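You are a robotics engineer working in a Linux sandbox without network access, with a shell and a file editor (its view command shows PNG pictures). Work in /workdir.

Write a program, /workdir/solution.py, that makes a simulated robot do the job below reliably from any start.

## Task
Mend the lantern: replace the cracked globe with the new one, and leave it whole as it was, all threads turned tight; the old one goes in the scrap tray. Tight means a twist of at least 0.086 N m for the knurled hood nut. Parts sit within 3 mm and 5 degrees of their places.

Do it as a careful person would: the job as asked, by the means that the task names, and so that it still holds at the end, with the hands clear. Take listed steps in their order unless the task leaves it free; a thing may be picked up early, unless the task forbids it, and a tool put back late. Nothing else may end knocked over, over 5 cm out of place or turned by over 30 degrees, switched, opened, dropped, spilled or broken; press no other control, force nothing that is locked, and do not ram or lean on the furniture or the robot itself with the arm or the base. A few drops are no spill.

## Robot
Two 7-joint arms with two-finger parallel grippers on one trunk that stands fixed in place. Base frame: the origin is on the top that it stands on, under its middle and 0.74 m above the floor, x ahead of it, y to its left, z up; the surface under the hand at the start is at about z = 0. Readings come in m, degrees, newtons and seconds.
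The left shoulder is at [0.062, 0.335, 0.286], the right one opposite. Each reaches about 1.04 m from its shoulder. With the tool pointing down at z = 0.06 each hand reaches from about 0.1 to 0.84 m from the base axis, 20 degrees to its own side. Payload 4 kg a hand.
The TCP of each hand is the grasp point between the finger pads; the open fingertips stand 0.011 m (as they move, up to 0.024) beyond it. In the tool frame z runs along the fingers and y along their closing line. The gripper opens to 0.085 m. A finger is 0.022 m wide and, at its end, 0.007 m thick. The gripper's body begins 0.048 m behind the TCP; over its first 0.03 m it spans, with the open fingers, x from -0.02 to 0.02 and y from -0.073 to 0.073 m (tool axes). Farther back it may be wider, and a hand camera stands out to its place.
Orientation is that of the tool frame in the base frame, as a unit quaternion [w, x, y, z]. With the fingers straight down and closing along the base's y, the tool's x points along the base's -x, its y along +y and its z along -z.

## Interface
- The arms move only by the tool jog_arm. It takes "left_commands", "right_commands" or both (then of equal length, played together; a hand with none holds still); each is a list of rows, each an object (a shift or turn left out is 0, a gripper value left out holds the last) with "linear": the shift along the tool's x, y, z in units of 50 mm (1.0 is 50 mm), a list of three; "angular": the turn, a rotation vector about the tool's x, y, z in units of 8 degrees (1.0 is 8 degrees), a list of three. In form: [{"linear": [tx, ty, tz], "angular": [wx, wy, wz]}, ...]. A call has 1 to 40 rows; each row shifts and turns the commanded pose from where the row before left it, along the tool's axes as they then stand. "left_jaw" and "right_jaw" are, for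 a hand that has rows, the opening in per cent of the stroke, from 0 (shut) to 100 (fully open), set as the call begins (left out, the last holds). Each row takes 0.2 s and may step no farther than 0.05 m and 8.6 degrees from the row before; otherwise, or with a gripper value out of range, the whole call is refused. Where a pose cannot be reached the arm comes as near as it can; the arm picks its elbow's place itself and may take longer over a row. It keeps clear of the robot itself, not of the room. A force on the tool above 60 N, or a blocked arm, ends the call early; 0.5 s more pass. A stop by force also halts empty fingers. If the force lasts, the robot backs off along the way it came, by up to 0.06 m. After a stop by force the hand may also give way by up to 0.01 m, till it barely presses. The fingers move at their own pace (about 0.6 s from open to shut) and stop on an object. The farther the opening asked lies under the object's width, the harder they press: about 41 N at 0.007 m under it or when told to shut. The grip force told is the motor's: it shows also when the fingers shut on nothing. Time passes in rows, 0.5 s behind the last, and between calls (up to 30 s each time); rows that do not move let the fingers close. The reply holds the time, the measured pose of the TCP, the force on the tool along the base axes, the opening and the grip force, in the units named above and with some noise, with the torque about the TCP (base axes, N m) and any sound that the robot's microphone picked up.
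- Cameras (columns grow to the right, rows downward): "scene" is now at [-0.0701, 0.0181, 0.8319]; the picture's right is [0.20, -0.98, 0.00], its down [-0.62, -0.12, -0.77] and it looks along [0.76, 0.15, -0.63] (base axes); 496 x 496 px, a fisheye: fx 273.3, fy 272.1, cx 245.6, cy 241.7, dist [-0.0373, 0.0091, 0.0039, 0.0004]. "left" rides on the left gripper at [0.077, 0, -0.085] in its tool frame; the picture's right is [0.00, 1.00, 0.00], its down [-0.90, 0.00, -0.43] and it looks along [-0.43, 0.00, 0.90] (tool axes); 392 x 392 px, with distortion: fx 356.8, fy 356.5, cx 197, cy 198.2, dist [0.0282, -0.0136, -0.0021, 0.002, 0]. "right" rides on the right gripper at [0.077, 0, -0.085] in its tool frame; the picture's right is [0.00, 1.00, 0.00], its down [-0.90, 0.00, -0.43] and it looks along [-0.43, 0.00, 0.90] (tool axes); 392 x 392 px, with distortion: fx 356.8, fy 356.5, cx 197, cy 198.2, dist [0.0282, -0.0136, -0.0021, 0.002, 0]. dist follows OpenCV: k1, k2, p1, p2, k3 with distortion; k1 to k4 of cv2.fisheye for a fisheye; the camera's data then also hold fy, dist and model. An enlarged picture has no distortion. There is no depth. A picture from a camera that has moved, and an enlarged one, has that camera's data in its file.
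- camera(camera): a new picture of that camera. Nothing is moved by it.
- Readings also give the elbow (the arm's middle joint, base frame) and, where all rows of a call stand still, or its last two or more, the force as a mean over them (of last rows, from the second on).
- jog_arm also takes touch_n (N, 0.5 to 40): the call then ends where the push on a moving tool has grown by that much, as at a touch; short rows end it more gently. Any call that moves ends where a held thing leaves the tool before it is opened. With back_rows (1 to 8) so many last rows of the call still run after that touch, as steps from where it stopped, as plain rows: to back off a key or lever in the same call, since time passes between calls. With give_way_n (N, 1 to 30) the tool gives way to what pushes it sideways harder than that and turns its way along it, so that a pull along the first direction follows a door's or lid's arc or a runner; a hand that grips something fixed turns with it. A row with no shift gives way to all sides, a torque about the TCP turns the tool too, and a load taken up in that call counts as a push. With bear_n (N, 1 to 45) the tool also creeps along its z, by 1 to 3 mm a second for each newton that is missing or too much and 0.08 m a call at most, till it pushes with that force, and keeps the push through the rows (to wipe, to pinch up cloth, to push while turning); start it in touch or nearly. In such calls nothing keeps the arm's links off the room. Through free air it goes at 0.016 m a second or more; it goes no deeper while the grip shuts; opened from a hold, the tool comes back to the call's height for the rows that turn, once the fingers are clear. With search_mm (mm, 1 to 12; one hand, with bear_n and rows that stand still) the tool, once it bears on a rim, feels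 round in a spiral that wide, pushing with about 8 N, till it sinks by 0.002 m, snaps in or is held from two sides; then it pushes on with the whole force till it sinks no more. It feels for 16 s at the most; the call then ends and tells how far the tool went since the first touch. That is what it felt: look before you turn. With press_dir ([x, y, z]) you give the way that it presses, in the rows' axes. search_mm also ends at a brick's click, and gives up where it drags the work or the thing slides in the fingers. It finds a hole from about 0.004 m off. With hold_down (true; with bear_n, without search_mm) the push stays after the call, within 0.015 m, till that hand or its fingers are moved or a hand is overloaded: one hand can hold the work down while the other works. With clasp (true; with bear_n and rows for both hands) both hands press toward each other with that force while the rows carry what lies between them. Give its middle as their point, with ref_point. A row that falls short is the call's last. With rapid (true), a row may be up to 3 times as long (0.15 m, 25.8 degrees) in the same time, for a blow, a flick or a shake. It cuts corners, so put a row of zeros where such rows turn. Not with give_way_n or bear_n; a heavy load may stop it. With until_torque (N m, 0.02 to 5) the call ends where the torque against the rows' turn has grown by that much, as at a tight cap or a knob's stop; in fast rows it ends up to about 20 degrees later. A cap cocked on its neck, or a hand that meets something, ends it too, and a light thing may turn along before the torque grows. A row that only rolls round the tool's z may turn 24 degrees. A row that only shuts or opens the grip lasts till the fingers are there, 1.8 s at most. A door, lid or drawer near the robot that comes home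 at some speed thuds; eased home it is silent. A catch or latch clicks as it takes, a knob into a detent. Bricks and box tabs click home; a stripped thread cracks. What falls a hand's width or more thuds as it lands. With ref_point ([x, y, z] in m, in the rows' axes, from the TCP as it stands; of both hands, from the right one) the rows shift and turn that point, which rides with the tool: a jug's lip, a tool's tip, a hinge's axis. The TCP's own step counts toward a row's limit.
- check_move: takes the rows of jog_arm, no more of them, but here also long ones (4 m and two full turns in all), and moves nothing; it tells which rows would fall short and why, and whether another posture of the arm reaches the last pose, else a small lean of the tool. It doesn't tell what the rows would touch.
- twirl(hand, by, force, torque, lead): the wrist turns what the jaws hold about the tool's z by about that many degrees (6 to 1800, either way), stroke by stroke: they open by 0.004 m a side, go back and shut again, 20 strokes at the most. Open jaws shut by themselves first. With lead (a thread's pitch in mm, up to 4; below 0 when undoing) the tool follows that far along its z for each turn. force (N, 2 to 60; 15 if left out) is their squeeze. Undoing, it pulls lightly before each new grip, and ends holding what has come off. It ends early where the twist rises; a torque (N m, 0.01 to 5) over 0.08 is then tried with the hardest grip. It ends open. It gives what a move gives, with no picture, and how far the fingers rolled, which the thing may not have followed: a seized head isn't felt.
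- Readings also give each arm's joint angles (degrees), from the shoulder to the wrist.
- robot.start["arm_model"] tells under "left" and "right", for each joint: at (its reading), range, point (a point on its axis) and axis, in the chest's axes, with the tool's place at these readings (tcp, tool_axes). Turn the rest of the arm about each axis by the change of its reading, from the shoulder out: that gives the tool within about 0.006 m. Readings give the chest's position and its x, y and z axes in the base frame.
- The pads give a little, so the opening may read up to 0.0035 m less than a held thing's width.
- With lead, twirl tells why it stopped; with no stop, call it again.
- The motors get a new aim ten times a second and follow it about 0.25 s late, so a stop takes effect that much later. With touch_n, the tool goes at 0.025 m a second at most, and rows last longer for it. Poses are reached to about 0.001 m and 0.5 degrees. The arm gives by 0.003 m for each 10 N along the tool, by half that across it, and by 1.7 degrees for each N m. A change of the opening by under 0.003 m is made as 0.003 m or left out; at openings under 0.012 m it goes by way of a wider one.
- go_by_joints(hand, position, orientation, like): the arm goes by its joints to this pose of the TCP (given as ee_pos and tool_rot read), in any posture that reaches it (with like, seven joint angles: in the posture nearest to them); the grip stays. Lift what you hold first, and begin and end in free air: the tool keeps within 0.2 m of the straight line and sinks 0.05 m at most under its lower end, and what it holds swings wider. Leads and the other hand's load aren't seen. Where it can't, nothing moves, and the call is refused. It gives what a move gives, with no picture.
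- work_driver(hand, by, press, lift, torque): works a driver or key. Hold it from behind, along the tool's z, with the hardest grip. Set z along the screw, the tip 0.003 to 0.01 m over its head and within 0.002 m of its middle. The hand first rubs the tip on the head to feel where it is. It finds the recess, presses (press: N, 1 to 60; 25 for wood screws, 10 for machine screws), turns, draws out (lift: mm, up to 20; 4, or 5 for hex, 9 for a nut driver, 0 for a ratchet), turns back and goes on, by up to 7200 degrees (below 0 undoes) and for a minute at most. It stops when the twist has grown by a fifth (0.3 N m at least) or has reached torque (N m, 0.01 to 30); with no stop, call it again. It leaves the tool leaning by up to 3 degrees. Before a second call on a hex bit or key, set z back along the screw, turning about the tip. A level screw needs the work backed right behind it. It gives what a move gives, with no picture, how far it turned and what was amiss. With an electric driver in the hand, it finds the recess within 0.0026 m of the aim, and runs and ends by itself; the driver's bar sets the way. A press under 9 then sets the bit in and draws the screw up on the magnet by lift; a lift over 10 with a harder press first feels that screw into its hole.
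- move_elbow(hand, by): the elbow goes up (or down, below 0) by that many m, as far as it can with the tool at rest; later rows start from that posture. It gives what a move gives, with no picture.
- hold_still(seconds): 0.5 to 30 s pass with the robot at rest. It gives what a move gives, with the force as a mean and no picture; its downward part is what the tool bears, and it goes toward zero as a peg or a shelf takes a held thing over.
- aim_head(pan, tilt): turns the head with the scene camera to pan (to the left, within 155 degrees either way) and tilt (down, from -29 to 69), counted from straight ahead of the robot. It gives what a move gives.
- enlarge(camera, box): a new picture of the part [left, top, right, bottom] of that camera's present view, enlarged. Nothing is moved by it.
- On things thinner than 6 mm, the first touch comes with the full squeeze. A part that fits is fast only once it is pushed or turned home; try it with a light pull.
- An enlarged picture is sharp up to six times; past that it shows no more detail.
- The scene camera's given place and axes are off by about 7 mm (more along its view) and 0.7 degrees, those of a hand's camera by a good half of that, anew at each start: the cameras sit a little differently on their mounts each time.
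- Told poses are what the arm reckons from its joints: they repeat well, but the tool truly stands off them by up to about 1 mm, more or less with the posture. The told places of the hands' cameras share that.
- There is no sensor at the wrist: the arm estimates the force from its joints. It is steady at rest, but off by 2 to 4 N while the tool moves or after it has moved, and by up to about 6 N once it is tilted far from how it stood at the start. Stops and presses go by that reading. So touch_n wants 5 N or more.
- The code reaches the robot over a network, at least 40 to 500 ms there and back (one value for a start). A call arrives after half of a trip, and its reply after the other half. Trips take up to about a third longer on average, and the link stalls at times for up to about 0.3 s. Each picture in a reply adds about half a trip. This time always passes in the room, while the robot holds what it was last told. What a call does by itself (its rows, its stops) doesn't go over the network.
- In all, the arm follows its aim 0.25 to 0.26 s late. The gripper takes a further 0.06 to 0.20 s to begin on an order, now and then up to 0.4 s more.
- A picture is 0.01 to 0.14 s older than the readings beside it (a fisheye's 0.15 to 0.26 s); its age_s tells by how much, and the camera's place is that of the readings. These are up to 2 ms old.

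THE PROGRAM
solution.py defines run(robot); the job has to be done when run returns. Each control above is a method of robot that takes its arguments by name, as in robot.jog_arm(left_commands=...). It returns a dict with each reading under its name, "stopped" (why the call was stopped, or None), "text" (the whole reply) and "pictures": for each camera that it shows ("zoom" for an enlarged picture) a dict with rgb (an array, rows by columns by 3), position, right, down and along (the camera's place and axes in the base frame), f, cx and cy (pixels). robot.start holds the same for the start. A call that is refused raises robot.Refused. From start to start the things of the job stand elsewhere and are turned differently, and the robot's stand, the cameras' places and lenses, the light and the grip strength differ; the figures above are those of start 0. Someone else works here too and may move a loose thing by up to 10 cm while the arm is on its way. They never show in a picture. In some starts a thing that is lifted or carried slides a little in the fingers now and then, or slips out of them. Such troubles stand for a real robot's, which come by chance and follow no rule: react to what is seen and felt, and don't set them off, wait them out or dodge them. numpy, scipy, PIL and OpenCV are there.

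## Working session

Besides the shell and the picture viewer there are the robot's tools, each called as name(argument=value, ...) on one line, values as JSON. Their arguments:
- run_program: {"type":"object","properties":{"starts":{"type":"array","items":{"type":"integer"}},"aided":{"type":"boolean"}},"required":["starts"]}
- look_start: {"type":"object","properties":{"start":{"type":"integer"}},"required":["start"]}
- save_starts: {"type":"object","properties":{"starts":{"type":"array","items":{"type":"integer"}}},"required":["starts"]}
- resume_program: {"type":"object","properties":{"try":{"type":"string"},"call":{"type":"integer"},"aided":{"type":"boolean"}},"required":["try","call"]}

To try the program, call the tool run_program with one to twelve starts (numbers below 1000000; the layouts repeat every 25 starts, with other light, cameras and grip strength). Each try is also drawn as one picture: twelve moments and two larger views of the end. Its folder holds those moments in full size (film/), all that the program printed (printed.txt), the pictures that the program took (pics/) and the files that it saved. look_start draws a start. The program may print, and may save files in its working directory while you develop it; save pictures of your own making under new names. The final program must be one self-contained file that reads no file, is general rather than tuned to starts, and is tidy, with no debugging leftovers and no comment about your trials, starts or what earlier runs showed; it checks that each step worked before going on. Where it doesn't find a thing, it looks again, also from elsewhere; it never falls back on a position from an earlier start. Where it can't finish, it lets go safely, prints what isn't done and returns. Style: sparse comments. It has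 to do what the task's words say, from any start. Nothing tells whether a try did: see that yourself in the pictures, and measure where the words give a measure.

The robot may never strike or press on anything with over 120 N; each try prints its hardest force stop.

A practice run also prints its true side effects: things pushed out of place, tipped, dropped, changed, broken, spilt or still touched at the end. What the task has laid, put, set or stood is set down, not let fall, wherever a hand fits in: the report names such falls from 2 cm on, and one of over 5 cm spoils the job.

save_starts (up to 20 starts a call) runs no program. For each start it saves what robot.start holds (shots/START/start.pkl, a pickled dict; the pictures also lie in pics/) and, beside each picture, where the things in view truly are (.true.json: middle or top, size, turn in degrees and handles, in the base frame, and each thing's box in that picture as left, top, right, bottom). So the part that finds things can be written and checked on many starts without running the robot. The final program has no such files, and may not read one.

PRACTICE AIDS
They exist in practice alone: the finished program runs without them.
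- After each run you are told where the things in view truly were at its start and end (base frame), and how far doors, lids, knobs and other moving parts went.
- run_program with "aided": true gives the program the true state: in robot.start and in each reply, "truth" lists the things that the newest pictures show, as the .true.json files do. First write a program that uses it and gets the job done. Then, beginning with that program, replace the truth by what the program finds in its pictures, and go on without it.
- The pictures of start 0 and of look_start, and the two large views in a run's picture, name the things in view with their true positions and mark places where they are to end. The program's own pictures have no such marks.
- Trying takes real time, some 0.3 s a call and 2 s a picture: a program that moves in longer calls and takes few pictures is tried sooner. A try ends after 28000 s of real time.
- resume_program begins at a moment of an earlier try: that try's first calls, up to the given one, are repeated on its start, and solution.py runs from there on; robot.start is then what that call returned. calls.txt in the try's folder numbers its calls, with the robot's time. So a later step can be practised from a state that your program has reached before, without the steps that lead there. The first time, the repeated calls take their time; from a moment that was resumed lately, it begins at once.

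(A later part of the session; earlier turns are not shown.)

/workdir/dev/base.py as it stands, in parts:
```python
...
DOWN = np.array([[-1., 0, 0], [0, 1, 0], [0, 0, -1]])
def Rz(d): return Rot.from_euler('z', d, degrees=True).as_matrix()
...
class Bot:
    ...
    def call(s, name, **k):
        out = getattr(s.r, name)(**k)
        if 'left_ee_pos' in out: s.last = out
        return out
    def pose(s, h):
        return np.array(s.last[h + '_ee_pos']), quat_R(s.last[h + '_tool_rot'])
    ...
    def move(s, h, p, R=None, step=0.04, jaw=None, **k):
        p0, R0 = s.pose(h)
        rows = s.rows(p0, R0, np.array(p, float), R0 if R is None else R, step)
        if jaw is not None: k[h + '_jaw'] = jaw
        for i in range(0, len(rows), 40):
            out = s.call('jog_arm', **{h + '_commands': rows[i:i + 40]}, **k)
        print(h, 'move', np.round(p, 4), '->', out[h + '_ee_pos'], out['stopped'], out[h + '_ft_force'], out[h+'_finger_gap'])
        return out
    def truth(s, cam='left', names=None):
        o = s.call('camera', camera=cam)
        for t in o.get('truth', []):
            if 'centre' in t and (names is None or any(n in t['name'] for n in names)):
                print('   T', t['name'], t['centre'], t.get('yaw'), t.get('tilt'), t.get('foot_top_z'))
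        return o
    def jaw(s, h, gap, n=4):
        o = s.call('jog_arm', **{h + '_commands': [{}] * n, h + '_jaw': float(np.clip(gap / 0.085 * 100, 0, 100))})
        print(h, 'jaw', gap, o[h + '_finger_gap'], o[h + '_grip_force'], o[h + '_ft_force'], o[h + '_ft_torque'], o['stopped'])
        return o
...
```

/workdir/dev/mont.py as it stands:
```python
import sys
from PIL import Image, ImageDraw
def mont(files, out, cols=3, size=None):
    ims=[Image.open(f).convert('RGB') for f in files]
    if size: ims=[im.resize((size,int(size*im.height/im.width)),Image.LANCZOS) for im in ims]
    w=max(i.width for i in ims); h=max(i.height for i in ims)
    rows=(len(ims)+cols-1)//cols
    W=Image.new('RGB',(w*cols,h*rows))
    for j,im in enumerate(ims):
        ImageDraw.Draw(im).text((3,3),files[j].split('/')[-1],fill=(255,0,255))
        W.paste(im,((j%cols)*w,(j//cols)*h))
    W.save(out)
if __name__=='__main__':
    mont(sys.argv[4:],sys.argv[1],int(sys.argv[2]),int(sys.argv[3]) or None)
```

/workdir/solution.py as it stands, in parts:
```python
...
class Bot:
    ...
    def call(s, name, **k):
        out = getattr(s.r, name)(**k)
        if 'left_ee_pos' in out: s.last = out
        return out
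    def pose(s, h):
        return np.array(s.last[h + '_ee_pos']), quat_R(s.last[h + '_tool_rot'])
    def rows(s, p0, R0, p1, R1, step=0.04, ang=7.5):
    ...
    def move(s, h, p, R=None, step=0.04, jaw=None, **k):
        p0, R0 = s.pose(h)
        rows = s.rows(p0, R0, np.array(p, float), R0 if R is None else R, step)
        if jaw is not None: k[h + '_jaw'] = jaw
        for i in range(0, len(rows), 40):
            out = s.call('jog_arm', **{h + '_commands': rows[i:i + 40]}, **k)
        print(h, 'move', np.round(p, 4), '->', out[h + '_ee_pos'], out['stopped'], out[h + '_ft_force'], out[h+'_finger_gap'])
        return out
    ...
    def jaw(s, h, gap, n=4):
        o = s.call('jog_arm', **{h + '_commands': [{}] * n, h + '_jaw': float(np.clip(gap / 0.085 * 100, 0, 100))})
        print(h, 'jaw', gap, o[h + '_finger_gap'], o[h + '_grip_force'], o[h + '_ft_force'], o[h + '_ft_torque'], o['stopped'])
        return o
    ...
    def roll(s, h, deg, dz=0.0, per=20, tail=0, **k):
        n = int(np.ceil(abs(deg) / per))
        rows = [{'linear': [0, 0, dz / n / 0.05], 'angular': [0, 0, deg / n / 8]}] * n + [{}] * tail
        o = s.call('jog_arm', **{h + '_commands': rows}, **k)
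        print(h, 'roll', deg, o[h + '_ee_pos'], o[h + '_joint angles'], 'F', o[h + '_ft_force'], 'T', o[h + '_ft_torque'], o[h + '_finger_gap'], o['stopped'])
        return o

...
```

```bash
cd /workdir; cat dev/base.py > solution.py; cat >> solution.py <<'EOF'

Z = np.array([0,0,1.])
def zoom_at(b, h, P, half):
    p, R = b.pose(h)
    c = R.T @ (np.array(P) - p) - np.array([0.077, 0, -0.085])
    x, y, z = c @ [0, 1, 0], c @ [-0.903, 0, -0.43], c @ [-0.43, 0, 0.903]
    u, v, r = 197 + 356.8 * x / z, 198 + 356.8 * y / z, 356.8 * half / z
    box = [int(max(0, u - r)), int(max(0, v - r)), int(min(392, u + r)), int(min(392, v + r))]
    return b.call('enlarge', camera=h, box=box)

def run(robot):
    b = Bot(robot); h='left'
    L = np.array([0.404, 0.038, 0])
    R = Rz(60) @ DOWN
    b.move(h, L + 0.25*Z, R)
    zoom_at(b, h, L + 0.2*Z, 0.04)
    N = np.array([0.40, 0.17, 0]); H = np.array([0.27, 0.10, 0]); G = np.array([0.28, 0.22, 0])
    b.move(h, N + 0.25*Z, R); b.move(h, N + 0.04*Z, R)
    o = b.move(h, N + 0.02*Z, R, step=0.002, touch_n=5)
    b.truth(h, ['nut'])
    b.jaw(h, 0.045)
    b.move(h, N + 0.09*Z, R); zoom_at(b, h, N + 0.013*Z, 0.04); b.truth(h, ['nut'])
    b.move(h, N + 0.25*Z, R); b.move(h, L + 0.25*Z, R, jaw=60)
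    zoom_at(b, h, L + 0.16*Z, 0.055)
    b.move(h, L + 0.182*Z, R); b.jaw(h, 0.02); b.truth(h, ['hood '[:4], 'burner'])
    b.move(h, L + 0.25*Z, R, step=0.005); b.truth(h, ['hood', 'guard', 'burner'])
    zoom_at(b, h, L + 0.22*Z, 0.055)
    b.move(h, H + 0.25*Z, R); b.move(h, H + 0.055*Z, R)
    b.move(h, H + 0.035*Z, R, step=0.002, touch_n=5); b.truth(h, ['hood'])
    b.jaw(h, 0.05); b.move(h, H + 0.11*Z, R); zoom_at(b, h, H + 0.015*Z, 0.06); b.truth(h, ['hood'])
    b.move(h, H + 0.25*Z, R); b.move(h, L + 0.23*Z, R, jaw=100)
    zoom_at(b, h, L + 0.13*Z, 0.06)
    b.move(h, L + 0.148*Z, R, step=0.01); b.jaw(h, 0.05); b.truth(h, ['guard', 'cracked', 'burner'])
    zoom_at(b, h, L + 0.13*Z, 0.05)
    b.move(h, L + 0.265*Z, R, step=0.005); b.truth(h, ['guard', 'cracked', 'burner'])
    zoom_at(b, h, L + 0.22*Z, 0.06)
    b.move(h, G + 0.265*Z, R); b.move(h, G + 0.085*Z, R)
    b.move(h, G + 0.065*Z, R, step=0.002, touch_n=5); b.truth(h, ['guard'])
    b.jaw(h, 0.085); b.move(h, G + 0.15*Z, R); zoom_at(b, h, G + 0.04*Z, 0.06); b.truth(h, ['guard'])
    b.move(h, G + 0.25*Z, R); b.move(h, L + 0.23*Z, R, jaw=100)
    zoom_at(b, h, L + 0.13*Z, 0.06)
    b.move(h, L + 0.14*Z, R, step=0.01); b.jaw(h, 0.047); b.truth(h, ['cracked', 'burner'])
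    zoom_at(b, h, L + 0.13*Z, 0.05)
    b.move(h, L + 0.26*Z, R, step=0.005); b.truth(h, ['cracked', 'burner'])
    zoom_at(b, h, L + 0.22*Z, 0.06)
    T = np.array([0.36, -0.27, 0])
    b.move('right', [0.15, -0.55, 0.4], DOWN)
    b.move(h, T + 0.26*Z, R); b.move(h, T + 0.085*Z, R)
    b.move(h, T + 0.06*Z, R, step=0.002, touch_n=5); b.truth(h, ['cracked'])
    b.jaw(h, 0.075); b.move(h, T + 0.16*Z, R); zoom_at(b, h, T + 0.03*Z, 0.09); b.truth(h, ['cracked'])
    b.move(h, T + 0.26*Z, R); b.move(h, L + 0.25*Z, R, jaw=100)
    zoom_at(b, h, L + 0.12*Z, 0.06)
    b.move(h, L + 0.20*Z, R)
    zoom_at(b, h, L + 0.08*Z, 0.045)
    zoom_at(b, h, L + 0.17*Z, 0.02)
    NG = np.array([0.413, 0.283, 0])
    b.move(h, L + 0.25*Z, R); b.move(h, NG + 0.25*Z, R); b.move(h, NG + 0.14*Z, R)
    zoom_at(b, h, NG + 0.035*Z, 0.055)
    b.call('aim_head', pan=10, tilt=55); b.call('camera', camera='scene')
EOF
```

```text
(no output)
```

resume_program(try="runs/006_start0", call=12, aided=true)

```text
start 0: the program crashed; ended at 256 s after 34 calls; force stops 0; side effects: none; picture: runs/007_start0/film.png
truly, at the start (base frame, m): lantern burner middle [0.404, 0.038, 0.089], turned -91.0 degrees; new globe middle [0.413, 0.283, 0.033], turned 56.0 degrees; globe guard middle [0.404, 0.038, 0.11], turned -91.0 degrees; lantern hood middle [0.404, 0.038, 0.155], turned -91.0 degrees; knurled hood nut middle [0.404, 0.038, 0.175], turned -91.0 degrees; cracked globe middle [0.404, 0.038, 0.109], turned -91.0 degrees; scrap tray top [0.36, -0.27, 0.004], turned -90.0 degrees; scrap tray middle [0.36, -0.27, 0.013], turned -90.0 degrees
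truly, at the end (base frame, m): lantern burner middle [0.404, 0.038, 0.089], turned -91.0 degrees; new globe middle [0.413, 0.283, 0.033], turned 56.0 degrees; lantern hood middle [0.404, 0.039, 0.155], turned -91.0 degrees; knurled hood nut middle [0.375, 0.206, 0.013], turned -83.0 degrees; scrap tray top [0.36, -0.27, 0.004], turned -90.0 degrees; scrap tray middle [0.36, -0.27, 0.013], turned -90.0 degrees; lantern leaflet middle [0.657, -0.129, 0.133], turned -98.0 degrees
.17 0.25] -> [0.4002, 0.1042, 0.1699] None [0.2, -0.7, 0.2] 0.0451
left move [0.404 0.038 0.25 ] -> [0.4002, 0.1042, 0.1699] None [0.3, -0.6, -1.3] 0.0512
left move [0.404 0.038 0.182] -> [0.3991, 0.104, 0.1699] None [0.5, -0.1, -2.0] 0.0512
left jaw 0.02 0.0199 0.1 [0.3, -0.1, -1.9] [0.02, -0.07, 0.1] None
   T lantern burner [0.404, 0.038, 0.089] -91.0 0 [0.0, 0.177]
   T lantern hood [0.404, 0.039, 0.155] -91.0 0 [0.142, 0.169]
   T knurled hood nut [0.375, 0.206, 0.013] -83.0 90 [-0.005, 0.03]
left move [0.404 0.038 0.25 ] -> [0.3991, 0.1052, 0.1708] None [-0.3, 0.5, -3.2] 0.0199
   T lantern burner [0.404, 0.038, 0.089] -91.0 0 [0.0, 0.177]
   T globe guard [0.405, 0.038, 0.11] -91.0 0 [0.076, 0.145]
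   T lantern hood [0.404, 0.039, 0.155] -91.0 0 [0.142, 0.169]
   T knurled hood nut [0.375, 0.206, 0.013] -83.0 90 [-0.005, 0.03]
left move [0.27 0.1  0.25] -> [0.3945, 0.1063, 0.1727] None [0.5, -0.4, -0.8] 0.0199
left move [0.27  0.1   0.055] -> [0.3855, 0.108, 0.1652] None [0.0, 1.0, -0.8] 0.0199
left move [0.27  0.1   0.035] -> [0.3014, 0.1297, 0.0741] None [0.4, 0.3, -3.0] 0.0199
   T lantern hood [0.404, 0.039, 0.155] -91.0 0 [0.142, 0.169]
   T knurled hood nut [0.375, 0.206, 0.013] -83.0 90 [-0.005, 0.03]
left jaw 0.05 0.0499 0.0 [0.5, 0.4, -2.9] [-0.06, -0.04, 0.04] None
left move [0.27 0.1  0.11] -> [0.3006, 0.1302, 0.0747] None [0.9, 0.8, -1.2] 0.0499
   T lantern hood [0.404, 0.039, 0.155] -91.0 0 [0.142, 0.169]
   T knurled hood nut [0.375, 0.206, 0.013] -83.0 90 [-0.005, 0.03]
left move [0.27 0.1  0.25] -> [0.2985, 0.1307, 0.0868] None [-1.2, 0.3, -1.3] 0.0499
left move [0.404 0.038 0.23 ] -> [0.2997, 0.13, 0.0887] None [-1.2, -0.3, -2.1] 0.0852
Traceback (most recent call last):
  File "solution.py", line 88, in run
    zoom_at(b, h, L + 0.13*Z, 0.06)
    ~~~~~~~^^^^^^^^^^^^^^^^^^^^^^^^
  File "solution.py", line 65, in zoom_at
    return b.call('enlarge', camera=h, box=box)
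           ~~~~~~^^^^^^^^^^^^^^^^^^^^^^^^^^^^^^
  File "solution.py", line 17, in call
    out = getattr(s.r, name)(**k)
Refused: -175 is not a number from 0 to 392
```

```bash
cd /workdir; d=$(ls -d runs/* | tail -1); echo $d; grep -v "elbow" $d/printed.txt | cut -c1-170 | head -100; python3 dev/mont.py /tmp/m.png 4 0 $d/pics/*zoom.png
```

```text
runs/007_start0
left move [0.404 0.038 0.25 ] -> [0.4028, 0.0393, 0.2398] None [0.5, -0.3, -2.3] 0.0248
left move [0.4  0.17 0.25] -> [0.4026, 0.0446, 0.2396] None [0.9, -0.3, -2.0] 0.0248
left move [0.4  0.17 0.04] -> [0.402, 0.0675, 0.2057] None [-0.4, 0.1, -2.0] 0.0248
left move [0.4  0.17 0.02] -> [0.4007, 0.0915, 0.1734] stopped in row 4 (left hand): the force on the tool changed by as much as was asked; the commanded pose now lies on
   T knurled hood nut [0.402, 0.092, 0.154] 54.0 2 [0.147, 0.161]
left jaw 0.045 0.0451 0.1 [-0.7, 0.9, 1.1] [-0.11, -0.26, 0.03] None
left move [0.4  0.17 0.09] -> [0.4004, 0.0982, 0.1716] None [-0.3, -3.2, 10.6] 0.0456
   T knurled hood nut [0.375, 0.206, 0.013] -83.0 90 [-0.005, 0.03]
left move [0.4  0.17 0.25] -> [0.4002, 0.1042, 0.1699] None [0.2, -0.7, 0.2] 0.0451
left move [0.404 0.038 0.25 ] -> [0.4002, 0.1042, 0.1699] None [0.3, -0.6, -1.3] 0.0512
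left move [0.404 0.038 0.182] -> [0.3991, 0.104, 0.1699] None [0.5, -0.1, -2.0] 0.0512
left jaw 0.02 0.0199 0.1 [0.3, -0.1, -1.9] [0.02, -0.07, 0.1] None
   T lantern burner [0.404, 0.038, 0.089] -91.0 0 [0.0, 0.177]
   T lantern hood [0.404, 0.039, 0.155] -91.0 0 [0.142, 0.169]
   T knurled hood nut [0.375, 0.206, 0.013] -83.0 90 [-0.005, 0.03]
left move [0.404 0.038 0.25 ] -> [0.3991, 0.1052, 0.1708] None [-0.3, 0.5, -3.2] 0.0199
   T lantern burner [0.404, 0.038, 0.089] -91.0 0 [0.0, 0.177]
   T globe guard [0.405, 0.038, 0.11] -91.0 0 [0.076, 0.145]
   T lantern hood [0.404, 0.039, 0.155] -91.0 0 [0.142, 0.169]
   T knurled hood nut [0.375, 0.206, 0.013] -83.0 90 [-0.005, 0.03]
left move [0.27 0.1  0.25] -> [0.3945, 0.1063, 0.1727] None [0.5, -0.4, -0.8] 0.0199
left move [0.27  0.1   0.055] -> [0.3855, 0.108, 0.1652] None [0.0, 1.0, -0.8] 0.0199
left move [0.27  0.1   0.035] -> [0.3014, 0.1297, 0.0741] None [0.4, 0.3, -3.0] 0.0199
   T lantern hood [0.404, 0.039, 0.155] -91.0 0 [0.142, 0.169]
   T knurled hood nut [0.375, 0.206, 0.013] -83.0 90 [-0.005, 0.03]
left jaw 0.05 0.0499 0.0 [0.5, 0.4, -2.9] [-0.06, -0.04, 0.04] None
left move [0.27 0.1  0.11] -> [0.3006, 0.1302, 0.0747] None [0.9, 0.8, -1.2] 0.0499
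   T lantern hood [0.404, 0.039, 0.155] -91.0 0 [0.142, 0.169]
   T knurled hood nut [0.375, 0.206, 0.013] -83.0 90 [-0.005, 0.03]
left move [0.27 0.1  0.25] -> [0.2985, 0.1307, 0.0868] None [-1.2, 0.3, -1.3] 0.0499
left move [0.404 0.038 0.23 ] -> [0.2997, 0.13, 0.0887] None [-1.2, -0.3, -2.1] 0.0852
Traceback (most recent call last):
  File "solution.py", line 88, in run
    zoom_at(b, h, L + 0.13*Z, 0.06)
    ~~~~~~~^^^^^^^^^^^^^^^^^^^^^^^^
  File "solution.py", line 65, in zoom_at
    return b.call('enlarge', camera=h, box=box)
           ~~~~~~^^^^^^^^^^^^^^^^^^^^^^^^^^^^^^
  File "solution.py", line 17, in call
    out = getattr(s.r, name)(**k)
Refused: -175 is not a number from 0 to 392
```

View /tmp/m.png

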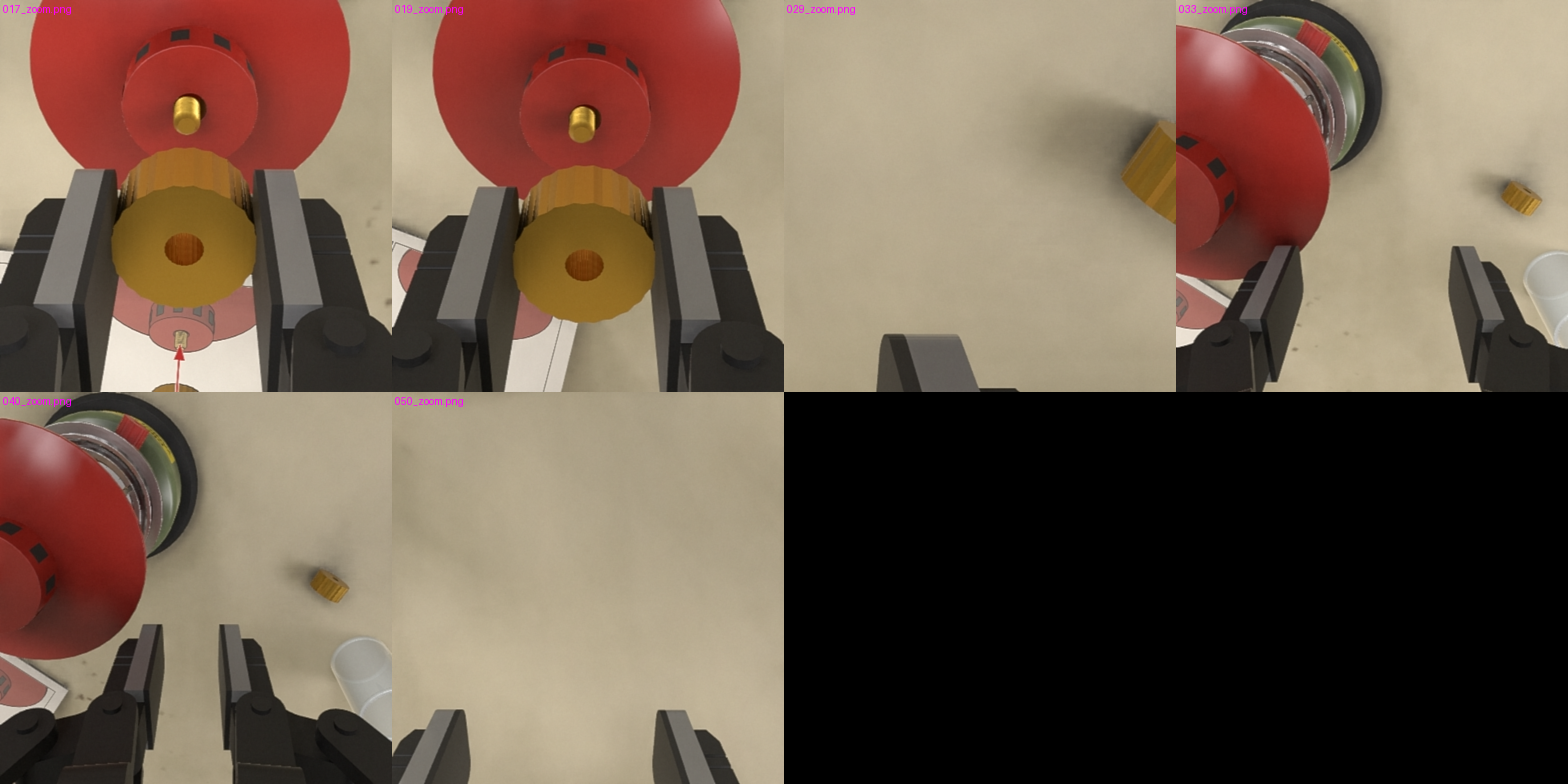

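```bash
cd /workdir; cat > dev/base.py <<'EOF'
import numpy as np, cv2, pickle, time
from scipy.spatial.transform import Rotation as Rot
Z = np.array([0, 0, 1.])
def quat_R(q): return Rot.from_quat([q[1], q[2], q[3], q[0]]).as_matrix()
DOWN = np.array([[-1., 0, 0], [0, 1, 0], [0, 0, -1]])
def Rz(d): return Rot.from_euler('z', d, degrees=True).as_matrix()
def Ry(d): return Rot.from_euler('y', d, degrees=True).as_matrix()
def tool(yaw, lean=0): return Rz(yaw) @ DOWN @ Ry(lean)
SIDE = {'left': 1, 'right': -1}
def azim(h, p): return np.degrees(np.arctan2(p[1] - 0.335 * SIDE[h], p[0] - 0.062))
def yaw_for(h, p, j7): return azim(h, p) + SIDE[h] * (180 - j7)

class Bot:
    def __init__(s, robot):
        s.r = robot; s.last = robot.start; s.shots = []
    def call(s, name, **k):
        out = getattr(s.r, name)(**k)
        if 'left_ee_pos' in out: s.last = out
        return out
    def pose(s, h): return np.array(s.last[h + '_ee_pos']), quat_R(s.last[h + '_tool_rot'])
    def angles(s, h):
        p, R = s.pose(h)
        yaw = np.degrees(np.arctan2(-R[0, 1], R[1, 1]))
        guess = yaw_for(h, p - 0.31 * R[:, 2], s.last[h + '_joint angles'][6])
        yaw += 360 * round((guess - yaw) / 360)
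        return yaw, np.degrees(np.arctan2(R[2, 0], -R[2, 2]))
    def move(s, h, p, yaw=None, lean=0, step=0.04, jaw=None, quiet=False, **k):
        p0, R0 = s.pose(h); y0, l0 = s.angles(h); p = np.array(p, float)
        if yaw is None: yaw = y0
        n = int(max(1, np.ceil(np.linalg.norm(p - p0) / step), np.ceil(np.hypot(yaw - y0, lean - l0) / 7)))
        rows = []; pa, Ra = p0, R0
        for i in range(1, n + 1):
            t = i / n; pb = p0 + t * (p - p0); Rb = tool(y0 + t * (yaw - y0), l0 + t * (lean - l0))
            rows.append({'linear': list(Ra.T @ (pb - pa) / 0.05), 'angular': list(Rot.from_matrix(Ra.T @ Rb).as_rotvec(degrees=True) / 8)})
            pa, Ra = pb, Rb
        if jaw is not None: k[h + '_jaw'] = jaw
        for i in range(0, len(rows), 40):
            out = s.call('jog_arm', **{h + '_commands': rows[i:i + 40]}, **k)
            if out['stopped']: break
        pe, Re = s.pose(h)
        if not quiet: print(h, 'mv', np.round(p, 4), 'err', np.round((pe - p) * 1000, 1), np.round(Rot.from_matrix(Re @ tool(yaw, lean).T).as_rotvec(degrees=True), 2), (out['stopped'] or '')[:20], out[h + '_ft_force'], out[h+'_finger_gap'], [round(j) for j in out[h+'_joint angles']], [l for l in out['text'].split('\n') if 'reach' in l or 'sound' in l or 'heard' in l])
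        return out
    def truth(s, cam='left', names=None):
        o = s.call('camera', camera=cam)
        print('   T', '; '.join(f"{t['name'].split()[-1]} {t['centre']} y{t.get('yaw')} t{t.get('tilt')}" for t in o.get('truth', []) if 'centre' in t and (names is None or any(n in t['name'] for n in names))))
        return o
    def jaw(s, h, gap, n=4):
        o = s.call('jog_arm', **{h + '_commands': [{}] * n, h + '_jaw': float(np.clip(gap / 0.085 * 100, 0, 100))})
        print(h, 'jaw', gap, o[h + '_finger_gap'], o[h + '_grip_force'], o[h + '_ft_force'], o[h + '_ft_torque'], o['stopped'])
        return o
    def brief(s, o, h):
        skip = ('chest', 'head', 'left' if h == 'right' else 'right', h + '_elbow', h+'_ft_force', h+' joints allow')
        print('  ', ' | '.join(l.replace(h + '_', '') for l in o['text'].split('\n') if not l.startswith(skip)))
    def zoom(s, h, P, half, tag=''):
        p, R = s.pose(h)
        c = R.T @ (np.array(P) - p) - np.array([0.077, 0, -0.085])
        x, y, z = c @ [0, 1, 0], c @ [-0.903, 0, -0.43], c @ [-0.43, 0, 0.903]
        u, v, r = 197 + 356.8 * x / z, 198 + 356.8 * y / z, 356.8 * half / z
        box = [int(np.clip(a, 0, 392)) for a in (u - r, v - r, u + r, v + r)]
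        o = s.call('enlarge', camera=h, box=box)
        s.shots.append(dict(tag=tag, hand=h, pic=o['pictures']['zoom'], pose=s.pose(h), gap=s.last[h + '_finger_gap'], truth=o.get('truth'), P=P))
        pickle.dump(s.shots, open('shots.pkl', 'wb'))
        return o
EOF
cat dev/base.py > solution.py; cat >> solution.py <<'EOF'

def run(robot):
    b = Bot(robot); h='left'
    L = np.array([0.404, 0.038, 0])
    b.move('right', [0.25, -0.40, 0.4])
    for j7, z in ((120, .25), (40, .21), (-40, .27), (-120, .22)):
        y = yaw_for(h, L, j7)
        for k in range(3): b.move(h, L + z*Z, y)
        b.zoom(h, L + 0.14*Z, 0.065, 'cal')
    y = yaw_for(h, L, -60)
    b.move(h, L + 0.22*Z, y, jaw=50); b.move(h, L + 0.194*Z, y); b.move(h, L + 0.194*Z, y)
    b.truth(h, ['nut', 'burner'])
    for tq in (0.05, 0.08, 0.1, 0.13, 0.17, 0.25):
        o = b.call('twirl', hand=h, by=45, force=20, torque=tq, lead=1.2); print(tq); b.brief(o, h)
        b.truth(h, ['nut', 'burner'])
        b.move(h, L + 0.194*Z, y); b.move(h, L + 0.194*Z, y, quiet=True)
EOF
```

```text
(no output)
```

run_program(starts=[0], aided=true)

```text
start 0: the program ran to its end; ended at 107 s after 45 calls; force stops 0; side effects: none; picture: runs/008_start0/film.png
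truly, at the start (base frame, m): lantern burner middle [0.404, 0.038, 0.089], turned -91.0 degrees; new globe middle [0.413, 0.283, 0.033], turned 56.0 degrees; globe guard middle [0.404, 0.038, 0.11], turned -91.0 degrees; lantern hood middle [0.404, 0.038, 0.155], turned -91.0 degrees; knurled hood nut middle [0.404, 0.038, 0.175], turned -91.0 degrees; cracked globe middle [0.404, 0.038, 0.109], turned -91.0 degrees; scrap tray top [0.36, -0.27, 0.004], turned -90.0 degrees; scrap tray middle [0.36, -0.27, 0.013], turned -90.0 degrees
truly, at the end (base frame, m): lantern burner middle [0.404, 0.038, 0.089], turned -101.0 degrees; new globe middle [0.413, 0.283, 0.033], turned 56.0 degrees; globe guard middle [0.404, 0.038, 0.11], turned -101.0 degrees; lantern hood middle [0.404, 0.038, 0.155], turned -101.0 degrees; knurled hood nut middle [0.404, 0.038, 0.175], turned -113.0 degrees; cracked globe middle [0.405, 0.037, 0.109], turned -98.0 degrees; scrap tray top [0.36, -0.27, 0.004], turned -90.0 degrees; lantern leaflet middle [0.657, -0.129, 0.133], turned -98.0 degrees; scrap tray middle [0.36, -0.27, 0.013], turned -90.0 degrees
e asked for
   T burner [0.404, 0.038, 0.089] y-91.0 t0; nut [0.404, 0.038, 0.175] y-95.0 t0
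left mv [0.404 0.038 0.194] err [ 0.3  0.1 -0.1] [0.08 0.24 0.31]  [1.1, -0.9, -1.1] 0.0379 [62, 28, 33, 96, -17, 61, -44] []
0.1
   time: 63.3 | ee_pos: [0.404, 0.038, 0.1942] | tool_rot: [-0.001, 0.988, 0.153, 0.002] | mean force: [-0.16, 1.09, -3.34] | ft_torque: [-0.25, -0.11, 0.01] | finger_gap: 0.0379 | grip_force: 0.1 | joint angles: [62.3, 27.4, 32.3, 96.4, -16.1, 60.8, -42.7] | fingers rolled: 1.0 | strokes: 2 | stopped: the twist at the wrist rose to the torque asked for
   T burner [0.404, 0.038, 0.089] y-91.0 t0; nut [0.404, 0.038, 0.175] y-95.0 t0
left mv [0.404 0.038 0.194] err [-0.1 -0.1  0.2] [ 0.15 -0.21  0.08]  [0.8, -0.7, -1.3] 0.0379 [63, 28, 33, 96, -16, 61, -44] []
0.13
   time: 76.7 | ee_pos: [0.4038, 0.038, 0.1937] | tool_rot: [0.0, 0.988, 0.154, -0.002] | mean force: [-0.64, 1.28, -1.56] | ft_torque: [-0.28, -0.2, 0.01] | finger_gap: 0.0379 | grip_force: 0.1 | joint angles: [61.6, 27.4, 31.6, 96.3, -16.2, 61.0, -42.6] | fingers rolled: 2.0 | strokes: 2 | stopped: the twist at the wrist rose to the torque asked for
   T burner [0.404, 0.038, 0.089] y-91.0 t0; nut [0.404, 0.038, 0.175] y-95.0 t0
left mv [0.404 0.038 0.194] err [-0.1  0.  -0.2] [-0.04  0.23  0.08]  [-1.1, 0.1, -2.7] 0.0379 [62, 28, 32, 96, -16, 61, -44] []
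0.17
   time: 90.2 | ee_pos: [0.4041, 0.038, 0.1945] | tool_rot: [-0.002, 0.994, 0.111, 0.002] | mean force: [0.63, 0.65, -2.5] | ft_torque: [-0.23, 0.03, 0.06] | finger_gap: 0.0379 | grip_force: 0.0 | joint angles: [60.9, 27.1, 30.0, 96.3, -14.7, 60.6, -39.2] | fingers rolled: 1.0 | strokes: 2 | stopped: the twist at the wrist rose to the torque asked for
   T burner [0.404, 0.038, 0.089] y-101.0 t0; nut [0.404, 0.038, 0.175] y-99.0 t0
left mv [0.404 0.038 0.194] err [-0.1  0.1  0.1] [ 0.06 -0.34  0.2 ]  [0.6, 0.0, -1.9] 0.0379 [62, 27, 31, 97, -16, 60, -45] []
0.25
   time: 104.3 | ee_pos: [0.4043, 0.0379, 0.1939] | tool_rot: [0.001, 1.0, 0.003, -0.002] | mean force: [0.69, 0.87, -1.29] | ft_torque: [-0.12, -0.05, 0.03] | finger_gap: 0.0391 | grip_force: 0.0 | joint angles: [57.7, 26.7, 25.7, 96.0, -13.2, 60.4, -28.0] | fingers rolled: 10.0 | strokes: 2 | stopped: the twist at the wrist rose to the torque asked for
   T burner [0.404, 0.038, 0.089] y-101.0 t0; nut [0.404, 0.038, 0.175] y-113.0 t0
left mv [0.404 0.038 0.194] err [-0.1 -0.2  0.1] [-0.24  0.08 -0.39]  [0.4, 0.5, -1.3] 0.0391 [60, 27, 30, 96, -15, 61, -44] []
```

```bash
cd /workdir; d=$(ls -d runs/* | tail -1); echo $d; head -22 $d/printed.txt | cut -c1-420; ls $d
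```

```text
runs/008_start0
right mv [ 0.25 -0.4   0.4 ] err [-0.7 -0.3  0.3] [0.11 0.   0.  ]  [-0.1, 0.1, 0.0] 0.0852 [38, -23, 34, 103, 12, 96, 175] []
left mv [0.404 0.038 0.25 ] err [ 0.2  0.2 -0.1] [-0.02  0.11 -0.03]  [-1.0, 0.3, -1.5] 0.0852 [36, 22, -6, 89, 2, 68, 119] []
left mv [0.404 0.038 0.25 ] err [0.1 0.6 0.1] [-0.13  0.09 -0.03]  [-1.3, 0.0, -1.5] 0.0852 [36, 22, -6, 89, 2, 68, 119] []
left mv [0.404 0.038 0.25 ] err [ 0.  -0.6  0. ] [ 0.28 -0.3  -0.03]  [-1.2, 0.0, -0.6] 0.0852 [37, 22, -5, 89, 3, 68, 118] []
left mv [0.404 0.038 0.21 ] err [ 0.3 -0.1  0.4] [-0.01  0.16  0.3 ]  [-1.5, -0.3, -1.2] 0.0852 [48, 25, 12, 94, -6, 62, 46] []
left mv [0.404 0.038 0.21 ] err [ 0.3 -0.2  0.7] [-0.01  0.16  0.05]  [-1.5, -0.3, -1.2] 0.0852 [48, 25, 12, 94, -6, 62, 46] []
left mv [0.404 0.038 0.21 ] err [-0.8 -0.3 -0.5] [ 0.03 -0.32  0.05]  [-0.7, 0.5, -2.2] 0.0852 [49, 24, 12, 94, -5, 61, 46] []
left mv [0.404 0.038 0.27 ] err [ 0.1  0.5 -0.9] [-0.12 -0.23 -0.29]  [-0.7, -0.3, -0.8] 0.0852 [61, 22, 30, 88, -12, 72, -28] []
left mv [0.404 0.038 0.27 ] err [0.2 0.2 0.3] [-0.23  0.35  0.17]  [-0.6, -1.3, -1.4] 0.0852 [61, 23, 30, 88, -12, 73, -28] []
left mv [0.404 0.038 0.27 ] err [ 0.3 -0.5  0.6] [ 0.23 -0.   -0.29]  [0.0, 0.1, -1.4] 0.0852 [61, 23, 30, 88, -12, 73, -28] []
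left mv [0.404 0.038 0.22 ] err [ 0.5 -0.1 -0.4] [0.   0.   0.26]  [0.4, 1.4, 0.0] 0.0852 [73, 30, 50, 94, -24, 68, -97] []
left mv [0.404 0.038 0.22 ] err [-0.2 -0.4  0.4] [-0.16  0.02  0.1 ]  [0.9, 0.5, -1.5] 0.0852 [73, 29, 50, 94, -24, 68, -97] []
left mv [0.404 0.038 0.22 ] err [-0.5 -0.4 -0.5] [-0.07  0.09  0.1 ]  [0.7, -0.3, -1.7] 0.0852 [73, 29, 50, 94, -24, 68, -96] []
left mv [0.404 0.038 0.22 ] err [0.5 0.6 0.4] [ 0.15 -0.21 -0.39]  [-0.3, 0.8, -0.7] 0.0424 [63, 26, 33, 94, -15, 65, -44] []
left mv [0.404 0.038 0.194] err [0.2 0.8 0.1] [0.08 0.24 0.31]  [0.6, 0.2, -1.2] 0.0424 [63, 28, 34, 96, -18, 62, -43] []
left mv [0.404 0.038 0.194] err [-0.2 -0.3 -0.3] [ 0.15 -0.21 -0.27]  [-0.1, -0.7, -0.9] 0.0424 [64, 28, 34, 96, -17, 61, -43] []
   T burner [0.404, 0.038, 0.089] y-91.0 t0; nut [0.404, 0.038, 0.175] y-91.0 t0
0.05
   time: 36.9 | ee_pos: [0.4038, 0.0382, 0.1938] | tool_rot: [0.0, 0.989, 0.149, 0.002] | mean force: [-0.51, 0.74, -1.73] | ft_torque: [-0.16, -0.16, 0.08] | finger_gap: 0.0379 | grip_force: 0.0 | joint angles: [62.9, 27.5, 33.1, 96.5, -16.5, 60.7, -41.8] | fingers rolled: 1.0 | strokes: 2 | stopped: the twist at the wrist rose to the torque asked for
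   T burner [0.404, 0.038, 0.089] y-91.0 t0; nut [0.404, 0.038, 0.175] y-95.0 t0
left mv [0.404 0.038 0.194] err [-0.2  0.2 -0.2] [ 0.06 -0.34 -0.39]  [0.4, 0.3, -0.6] 0.0379 [63, 28, 34, 97, -17, 61, -43] []
0.08
calls.txt
film
film.png
pics
printed.txt
shots.pkl
solution.py
```

```bash
cd /workdir; python3 - <<'EOF'
s=open('dev/base.py').read()
s=s.replace("s.r = robot; s.last = robot.start; s.shots = []","s.r = robot; s.last = robot.start; s.shots = []; s.aim = {}")
s=s.replace("        if 'left_ee_pos' in out: s.last = out\n","        if 'left_ee_pos' in out: s.last = out\n        if name in ('twirl', 'go_by_joints') or out['stopped'] or 'bear_n' in k: s.aim = {}\n")
s=s.replace("p0, R0 = s.pose(h); y0, l0 = s.angles(h); p = np.array(p, float)","p0, R0, y0, l0 = s.aim.get(h) or (*s.pose(h), *s.angles(h)); p = np.array(p, float)")
s=s.replace("        if jaw is not None: k[h + '_jaw'] = jaw\n","        s.aim[h] = (pa, Ra, yaw, lean)\n        if jaw is not None: k[h + '_jaw'] = jaw\n")
open('dev/base.py','w').write(s)
EOF
cat dev/base.py > solution.py; cat >> solution.py <<'EOF'

def rel(b, h):
    o = b.call('camera', camera=h)
    d = {t['name']: t for t in o['truth'] if 'centre' in t}
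    return d['lantern burner']['yaw'], d['knurled hood nut']['yaw']

def run(robot):
    b = Bot(robot); h='left'
    L = np.array([0.404, 0.038, 0])
    b.move('right', [0.25, -0.40, 0.4])
    y = 89 + 22.5
    b.move(h, L + 0.22*Z, y, jaw=50); b.move(h, L + 0.194*Z, y)
    b.jaw(h, 0.0, n=8)
    print(rel(b, h))
    def step(d, **k):
        o = b.call('jog_arm', left_commands=[{'angular': [0, 0, d / 16]}] * 2 + [{}] * 2, **k)
        lb, n = rel(b, h)
        print(f"hand {b.angles(h)[0]:.1f} lantern {lb} nut {n} rel {(n - lb + 180) % 360 - 180} Tz {o['left_ft_torque'][2]} Fz {o['left_ft_force'][2]} gap {o['left_finger_gap']} z {o['left_ee_pos'][2]}", o['stopped'] or '', [l for l in o['text'].split('\n') if 'ound' in l or 'heard' in l])
    for i in range(8): step(-4)
    print('tighten')
    for i in range(20): step(3)
    print('bear')
    for i in range(24): step(4, bear_n=25)
EOF
```

```text
(no output)
```

run_program(starts=[0], aided=true)

```text
start 0: the program ran to its end; ended at 97 s after 109 calls; force stops 0; side effects: gl hood is still touched; gl nut is still touched; picture: runs/009_start0/film.png
truly, at the start (base frame, m): lantern burner middle [0.404, 0.038, 0.089], turned -91.0 degrees; new globe middle [0.413, 0.283, 0.033], turned 56.0 degrees; globe guard middle [0.404, 0.038, 0.11], turned -91.0 degrees; lantern hood middle [0.404, 0.038, 0.155], turned -91.0 degrees; knurled hood nut middle [0.404, 0.038, 0.175], turned -91.0 degrees; cracked globe middle [0.404, 0.038, 0.109], turned -91.0 degrees; scrap tray top [0.36, -0.27, 0.004], turned -90.0 degrees; scrap tray middle [0.36, -0.27, 0.013], turned -90.0 degrees
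truly, at the end (base frame, m): lantern burner middle [0.416, 0.041, 0.089], turned -126.0 degrees; new globe middle [0.413, 0.283, 0.033], turned 56.0 degrees; globe guard middle [0.416, 0.04, 0.11], turned -125.0 degrees; lantern hood middle [0.417, 0.041, 0.155], turned -124.0 degrees; knurled hood nut middle [0.416, 0.041, 0.175], turned -169.0 degrees; cracked globe middle [0.416, 0.041, 0.109], turned -124.0 degrees; scrap tray top [0.36, -0.27, 0.004], turned -90.0 degrees; lantern leaflet middle [0.657, -0.129, 0.133], turned -98.0 degrees; scrap tray middle [0.36, -0.27, 0.013], turned -90.0 degrees
248 z 0.1935  []
hand 95.7 lantern -101.0 nut -107.0 rel -6.0 Tz 0.2 Fz -1.0 gap 0.0248 z 0.1936  []
hand 92.8 lantern -104.0 nut -110.0 rel -6.0 Tz 0.16 Fz -0.4 gap 0.0248 z 0.1934  []
hand 89.8 lantern -106.0 nut -113.0 rel -7.0 Tz 0.07 Fz -1.1 gap 0.0248 z 0.1936  []
hand 86.5 lantern -109.0 nut -116.0 rel -7.0 Tz 0.14 Fz -0.7 gap 0.0248 z 0.1934  []
hand 83.7 lantern -112.0 nut -119.0 rel -7.0 Tz 0.15 Fz -1.8 gap 0.0248 z 0.1934  []
bear
hand 79.9 lantern -113.0 nut -121.0 rel -8.0 Tz 0.43 Fz 25.7 gap 0.0252 z 0.192  []
hand 76.0 lantern -113.0 nut -125.0 rel -12.0 Tz 0.29 Fz 24.5 gap 0.0252 z 0.192  []
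hand 72.2 lantern -113.0 nut -129.0 rel -16.0 Tz 0.29 Fz 24.9 gap 0.0252 z 0.192  []
hand 68.5 lantern -114.0 nut -130.0 rel -16.0 Tz 0.49 Fz 26.2 gap 0.0256 z 0.192  []
hand 64.4 lantern -114.0 nut -130.0 rel -16.0 Tz 0.51 Fz 24.1 gap 0.026 z 0.1917  []
hand 60.0 lantern -114.0 nut -131.0 rel -17.0 Tz 0.27 Fz 23.6 gap 0.0264 z 0.1917  []
hand 55.9 lantern -114.0 nut -135.0 rel -21.0 Tz 0.42 Fz 25.7 gap 0.0264 z 0.1918  []
hand 52.1 lantern -114.0 nut -139.0 rel -25.0 Tz 0.51 Fz 25.4 gap 0.0264 z 0.1918  []
hand 48.0 lantern -115.0 nut -143.0 rel -28.0 Tz 0.31 Fz 25.4 gap 0.0264 z 0.1918  []
hand 43.9 lantern -115.0 nut -147.0 rel -32.0 Tz 0.38 Fz 23.1 gap 0.0264 z 0.1919  []
hand 40.2 lantern -115.0 nut -151.0 rel -36.0 Tz 0.46 Fz 24.6 gap 0.0264 z 0.1918  []
hand 36.7 lantern -115.0 nut -154.0 rel -39.0 Tz 0.51 Fz 25.1 gap 0.0264 z 0.1918  []
hand 32.3 lantern -116.0 nut -158.0 rel -42.0 Tz 0.32 Fz 25.3 gap 0.0264 z 0.1919  []
hand 28.6 lantern -116.0 nut -159.0 rel -43.0 Tz 0.46 Fz 25.1 gap 0.0268 z 0.1919  []
hand 24.5 lantern -118.0 nut -160.0 rel -42.0 Tz 0.44 Fz 24.4 gap 0.0268 z 0.1916  []
hand 20.3 lantern -118.0 nut -160.0 rel -42.0 Tz 0.39 Fz 24.8 gap 0.0268 z 0.1916  []
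hand 16.4 lantern -121.0 nut -163.0 rel -42.0 Tz 0.31 Fz 24.2 gap 0.0268 z 0.1915  []
hand 12.3 lantern -121.0 nut -164.0 rel -43.0 Tz 0.29 Fz 26.2 gap 0.0268 z 0.1914  []
hand 8.1 lantern -121.0 nut -164.0 rel -43.0 Tz 0.16 Fz 25.3 gap 0.0268 z 0.1916  []
hand 4.1 lantern -122.0 nut -165.0 rel -43.0 Tz 0.18 Fz 23.2 gap 0.0264 z 0.1916  []
hand -0.1 lantern -122.0 nut -165.0 rel -43.0 Tz 0.07 Fz 24.5 gap 0.026 z 0.1918  []
hand -4.2 lantern -122.0 nut -165.0 rel -43.0 Tz 0.18 Fz 26.2 gap 0.0256 z 0.1919  []
hand -7.6 lantern -123.0 nut -166.0 rel -43.0 Tz 0.3 Fz 25.9 gap 0.0252 z 0.1917  []
hand -11.4 lantern -126.0 nut -169.0 rel -43.0 Tz 0.4 Fz 23.5 gap 0.0248 z 0.1918  []
```

```bash
cd /workdir; d=$(ls -d runs/* | tail -1); echo $d; head -38 $d/printed.txt | cut -c1-160
```

```text
runs/009_start0
right mv [ 0.25 -0.4   0.4 ] err [-0.4 -0.1 -0.2] [0.11 0.   0.  ]  [-0.4, 0.3, -0.1] 0.0852 [38, -23, 34, 103, 12, 96, 175] []
left mv [0.404 0.038 0.22 ] err [ 0.2 -0.3 -0.4] [ 0.09 -0.06 -0.06]  [-0.5, 0.1, -1.1] 0.0424 [44, 24, 5, 93, -2, 63, 30] []
left mv [0.404 0.038 0.194] err [ 0.9  0.1 -0.2] [ 0.09 -0.06  0.01]  [0.1, 1.1, -1.6] 0.0424 [44, 26, 6, 95, -3, 59, 31] []
left jaw 0.0 0.0248 41.0 [-3.4, -0.4, -1.5] [-0.17, -0.19, 0.06] None
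(-91.0, -91.0)
hand 115.5 lantern -92.0 nut -88.0 rel 4.0 Tz 0.15 Fz -2.2 gap 0.0252 z 0.1938  []
hand 119.2 lantern -92.0 nut -85.0 rel 7.0 Tz 0.04 Fz -2.0 gap 0.0252 z 0.1938  []
hand 123.5 lantern -92.0 nut -80.0 rel 12.0 Tz 0.07 Fz -1.1 gap 0.0252 z 0.1938  []
hand 127.5 lantern -92.0 nut -76.0 rel 16.0 Tz 0.05 Fz -0.6 gap 0.0252 z 0.1938  []
hand 131.5 lantern -92.0 nut -72.0 rel 20.0 Tz 0.0 Fz -0.3 gap 0.0252 z 0.1938  []
hand 135.3 lantern -92.0 nut -68.0 rel 24.0 Tz 0.03 Fz -0.4 gap 0.0252 z 0.1938  []
hand 139.5 lantern -92.0 nut -64.0 rel 28.0 Tz 0.06 Fz -0.4 gap 0.0252 z 0.1938  []
hand 143.6 lantern -92.0 nut -60.0 rel 32.0 Tz 0.07 Fz -1.5 gap 0.0252 z 0.1938  []
tighten
hand 140.6 lantern -92.0 nut -63.0 rel 29.0 Tz 0.06 Fz -1.5 gap 0.0252 z 0.1938  []
hand 137.8 lantern -92.0 nut -66.0 rel 26.0 Tz -0.05 Fz -1.3 gap 0.0252 z 0.1937  []
hand 134.7 lantern -92.0 nut -69.0 rel 23.0 Tz 0.22 Fz -0.2 gap 0.0252 z 0.1937  []
hand 131.6 lantern -92.0 nut -72.0 rel 20.0 Tz 0.23 Fz -0.2 gap 0.0252 z 0.1937  []
hand 128.6 lantern -92.0 nut -75.0 rel 17.0 Tz 0.14 Fz -1.0 gap 0.0252 z 0.1937  []
hand 125.7 lantern -94.0 nut -78.0 rel 16.0 Tz 0.06 Fz -1.6 gap 0.0252 z 0.1935  []
hand 122.8 lantern -94.0 nut -81.0 rel 13.0 Tz -0.01 Fz -0.8 gap 0.0252 z 0.1935  []
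hand 119.8 lantern -94.0 nut -84.0 rel 10.0 Tz 0.06 Fz -2.0 gap 0.0252 z 0.1935  []
hand 116.4 lantern -94.0 nut -87.0 rel 7.0 Tz 0.12 Fz -1.7 gap 0.0252 z 0.1935  []
hand 113.9 lantern -94.0 nut -90.0 rel 4.0 Tz 0.09 Fz -2.5 gap 0.0252 z 0.1935  []
hand 110.6 lantern -94.0 nut -92.0 rel 2.0 Tz 0.03 Fz -1.8 gap 0.0252 z 0.1935  []
hand 107.6 lantern -95.0 nut -95.0 rel 0.0 Tz 0.28 Fz -1.3 gap 0.0252 z 0.1935  []
hand 104.8 lantern -95.0 nut -98.0 rel -3.0 Tz 0.15 Fz -0.9 gap 0.0248 z 0.1934  []
hand 101.8 lantern -96.0 nut -101.0 rel -5.0 Tz 0.17 Fz -1.7 gap 0.0248 z 0.1934  []
hand 98.8 lantern -99.0 nut -104.0 rel -5.0 Tz 0.24 Fz -1.7 gap 0.0248 z 0.1935  []
hand 95.7 lantern -101.0 nut -107.0 rel -6.0 Tz 0.2 Fz -1.0 gap 0.0248 z 0.1936  []
hand 92.8 lantern -104.0 nut -110.0 rel -6.0 Tz 0.16 Fz -0.4 gap 0.0248 z 0.1934  []
hand 89.8 lantern -106.0 nut -113.0 rel -7.0 Tz 0.07 Fz -1.1 gap 0.0248 z 0.1936  []
hand 86.5 lantern -109.0 nut -116.0 rel -7.0 Tz 0.14 Fz -0.7 gap 0.0248 z 0.1934  []
hand 83.7 lantern -112.0 nut -119.0 rel -7.0 Tz 0.15 Fz -1.8 gap 0.0248 z 0.1934  []
bear
hand 79.9 lantern -113.0 nut -121.0 rel -8.0 Tz 0.43 Fz 25.7 gap 0.0252 z 0.192  []
hand 76.0 lantern -113.0 nut -125.0 rel -12.0 Tz 0.29 Fz 24.5 gap 0.0252 z 0.192  []
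hand 72.2 lantern -113.0 nut -129.0 rel -16.0 Tz 0.29 Fz 24.9 gap 0.0252 z 0.192  []
```

```bash
cd /workdir; cat dev/base.py > solution.py; cat >> solution.py <<'EOF'

def rel(b, h):
    o = b.call('camera', camera=h)
    d = {t['name']: t for t in o['truth'] if 'centre' in t}
    return d['lantern burner']['yaw'], d['knurled hood nut']['yaw'], d['lantern burner']['centre'], d['lantern hood']['yaw']

def run(robot):
    b = Bot(robot); h='left'
    L = np.array([0.404, 0.038, 0])
    b.move('right', [0.25, -0.40, 0.4])
    y = 89 + 22.5 + 45
    b.move(h, L + 0.22*Z, y, jaw=50); b.move(h, L + 0.1965*Z, y)
    b.jaw(h, 0.0, n=8)
    print(rel(b, h))
    def step(d, n=8):
        T=[]; F=[]; ev=[]
        for i in range(n):
            o = b.call('jog_arm', left_commands=[{'angular': [0, 0, d / n / 8]}])
            T.append(o['left_ft_torque'][2]); F.append(o['left_ft_force'][2])
            ev += [l for l in o['text'].split('\n') if not l.startswith(('left','right','chest','head','time'))]
        lb, n, c, hd = rel(b, h)
        print(f"hand {b.angles(h)[0]:.1f} lantern {lb} hood {hd} nut {n} rel {(n - lb + 180) % 360 - 180} Tz {np.mean(T):.3f} +-{np.std(T):.3f} Fz {np.mean(F):.1f} gap {o['left_finger_gap']} z {o['left_ee_pos'][2]}", c, ev)
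    def press(mm):
        o = b.call('jog_arm', left_commands=[{'linear': [0, 0, mm / 100]}]*2+[{}]*2); print('press', mm, o['left_ft_force'], o['left_ee_pos'])
    press(3.5)
    for i in range(6): step(-8)
    print('tighten')
    for i in range(11): step(8)
    press(4)
    for i in range(4): step(8)
    press(4)
    for i in range(6): step(8)
EOF
```

```text
(no output)
```

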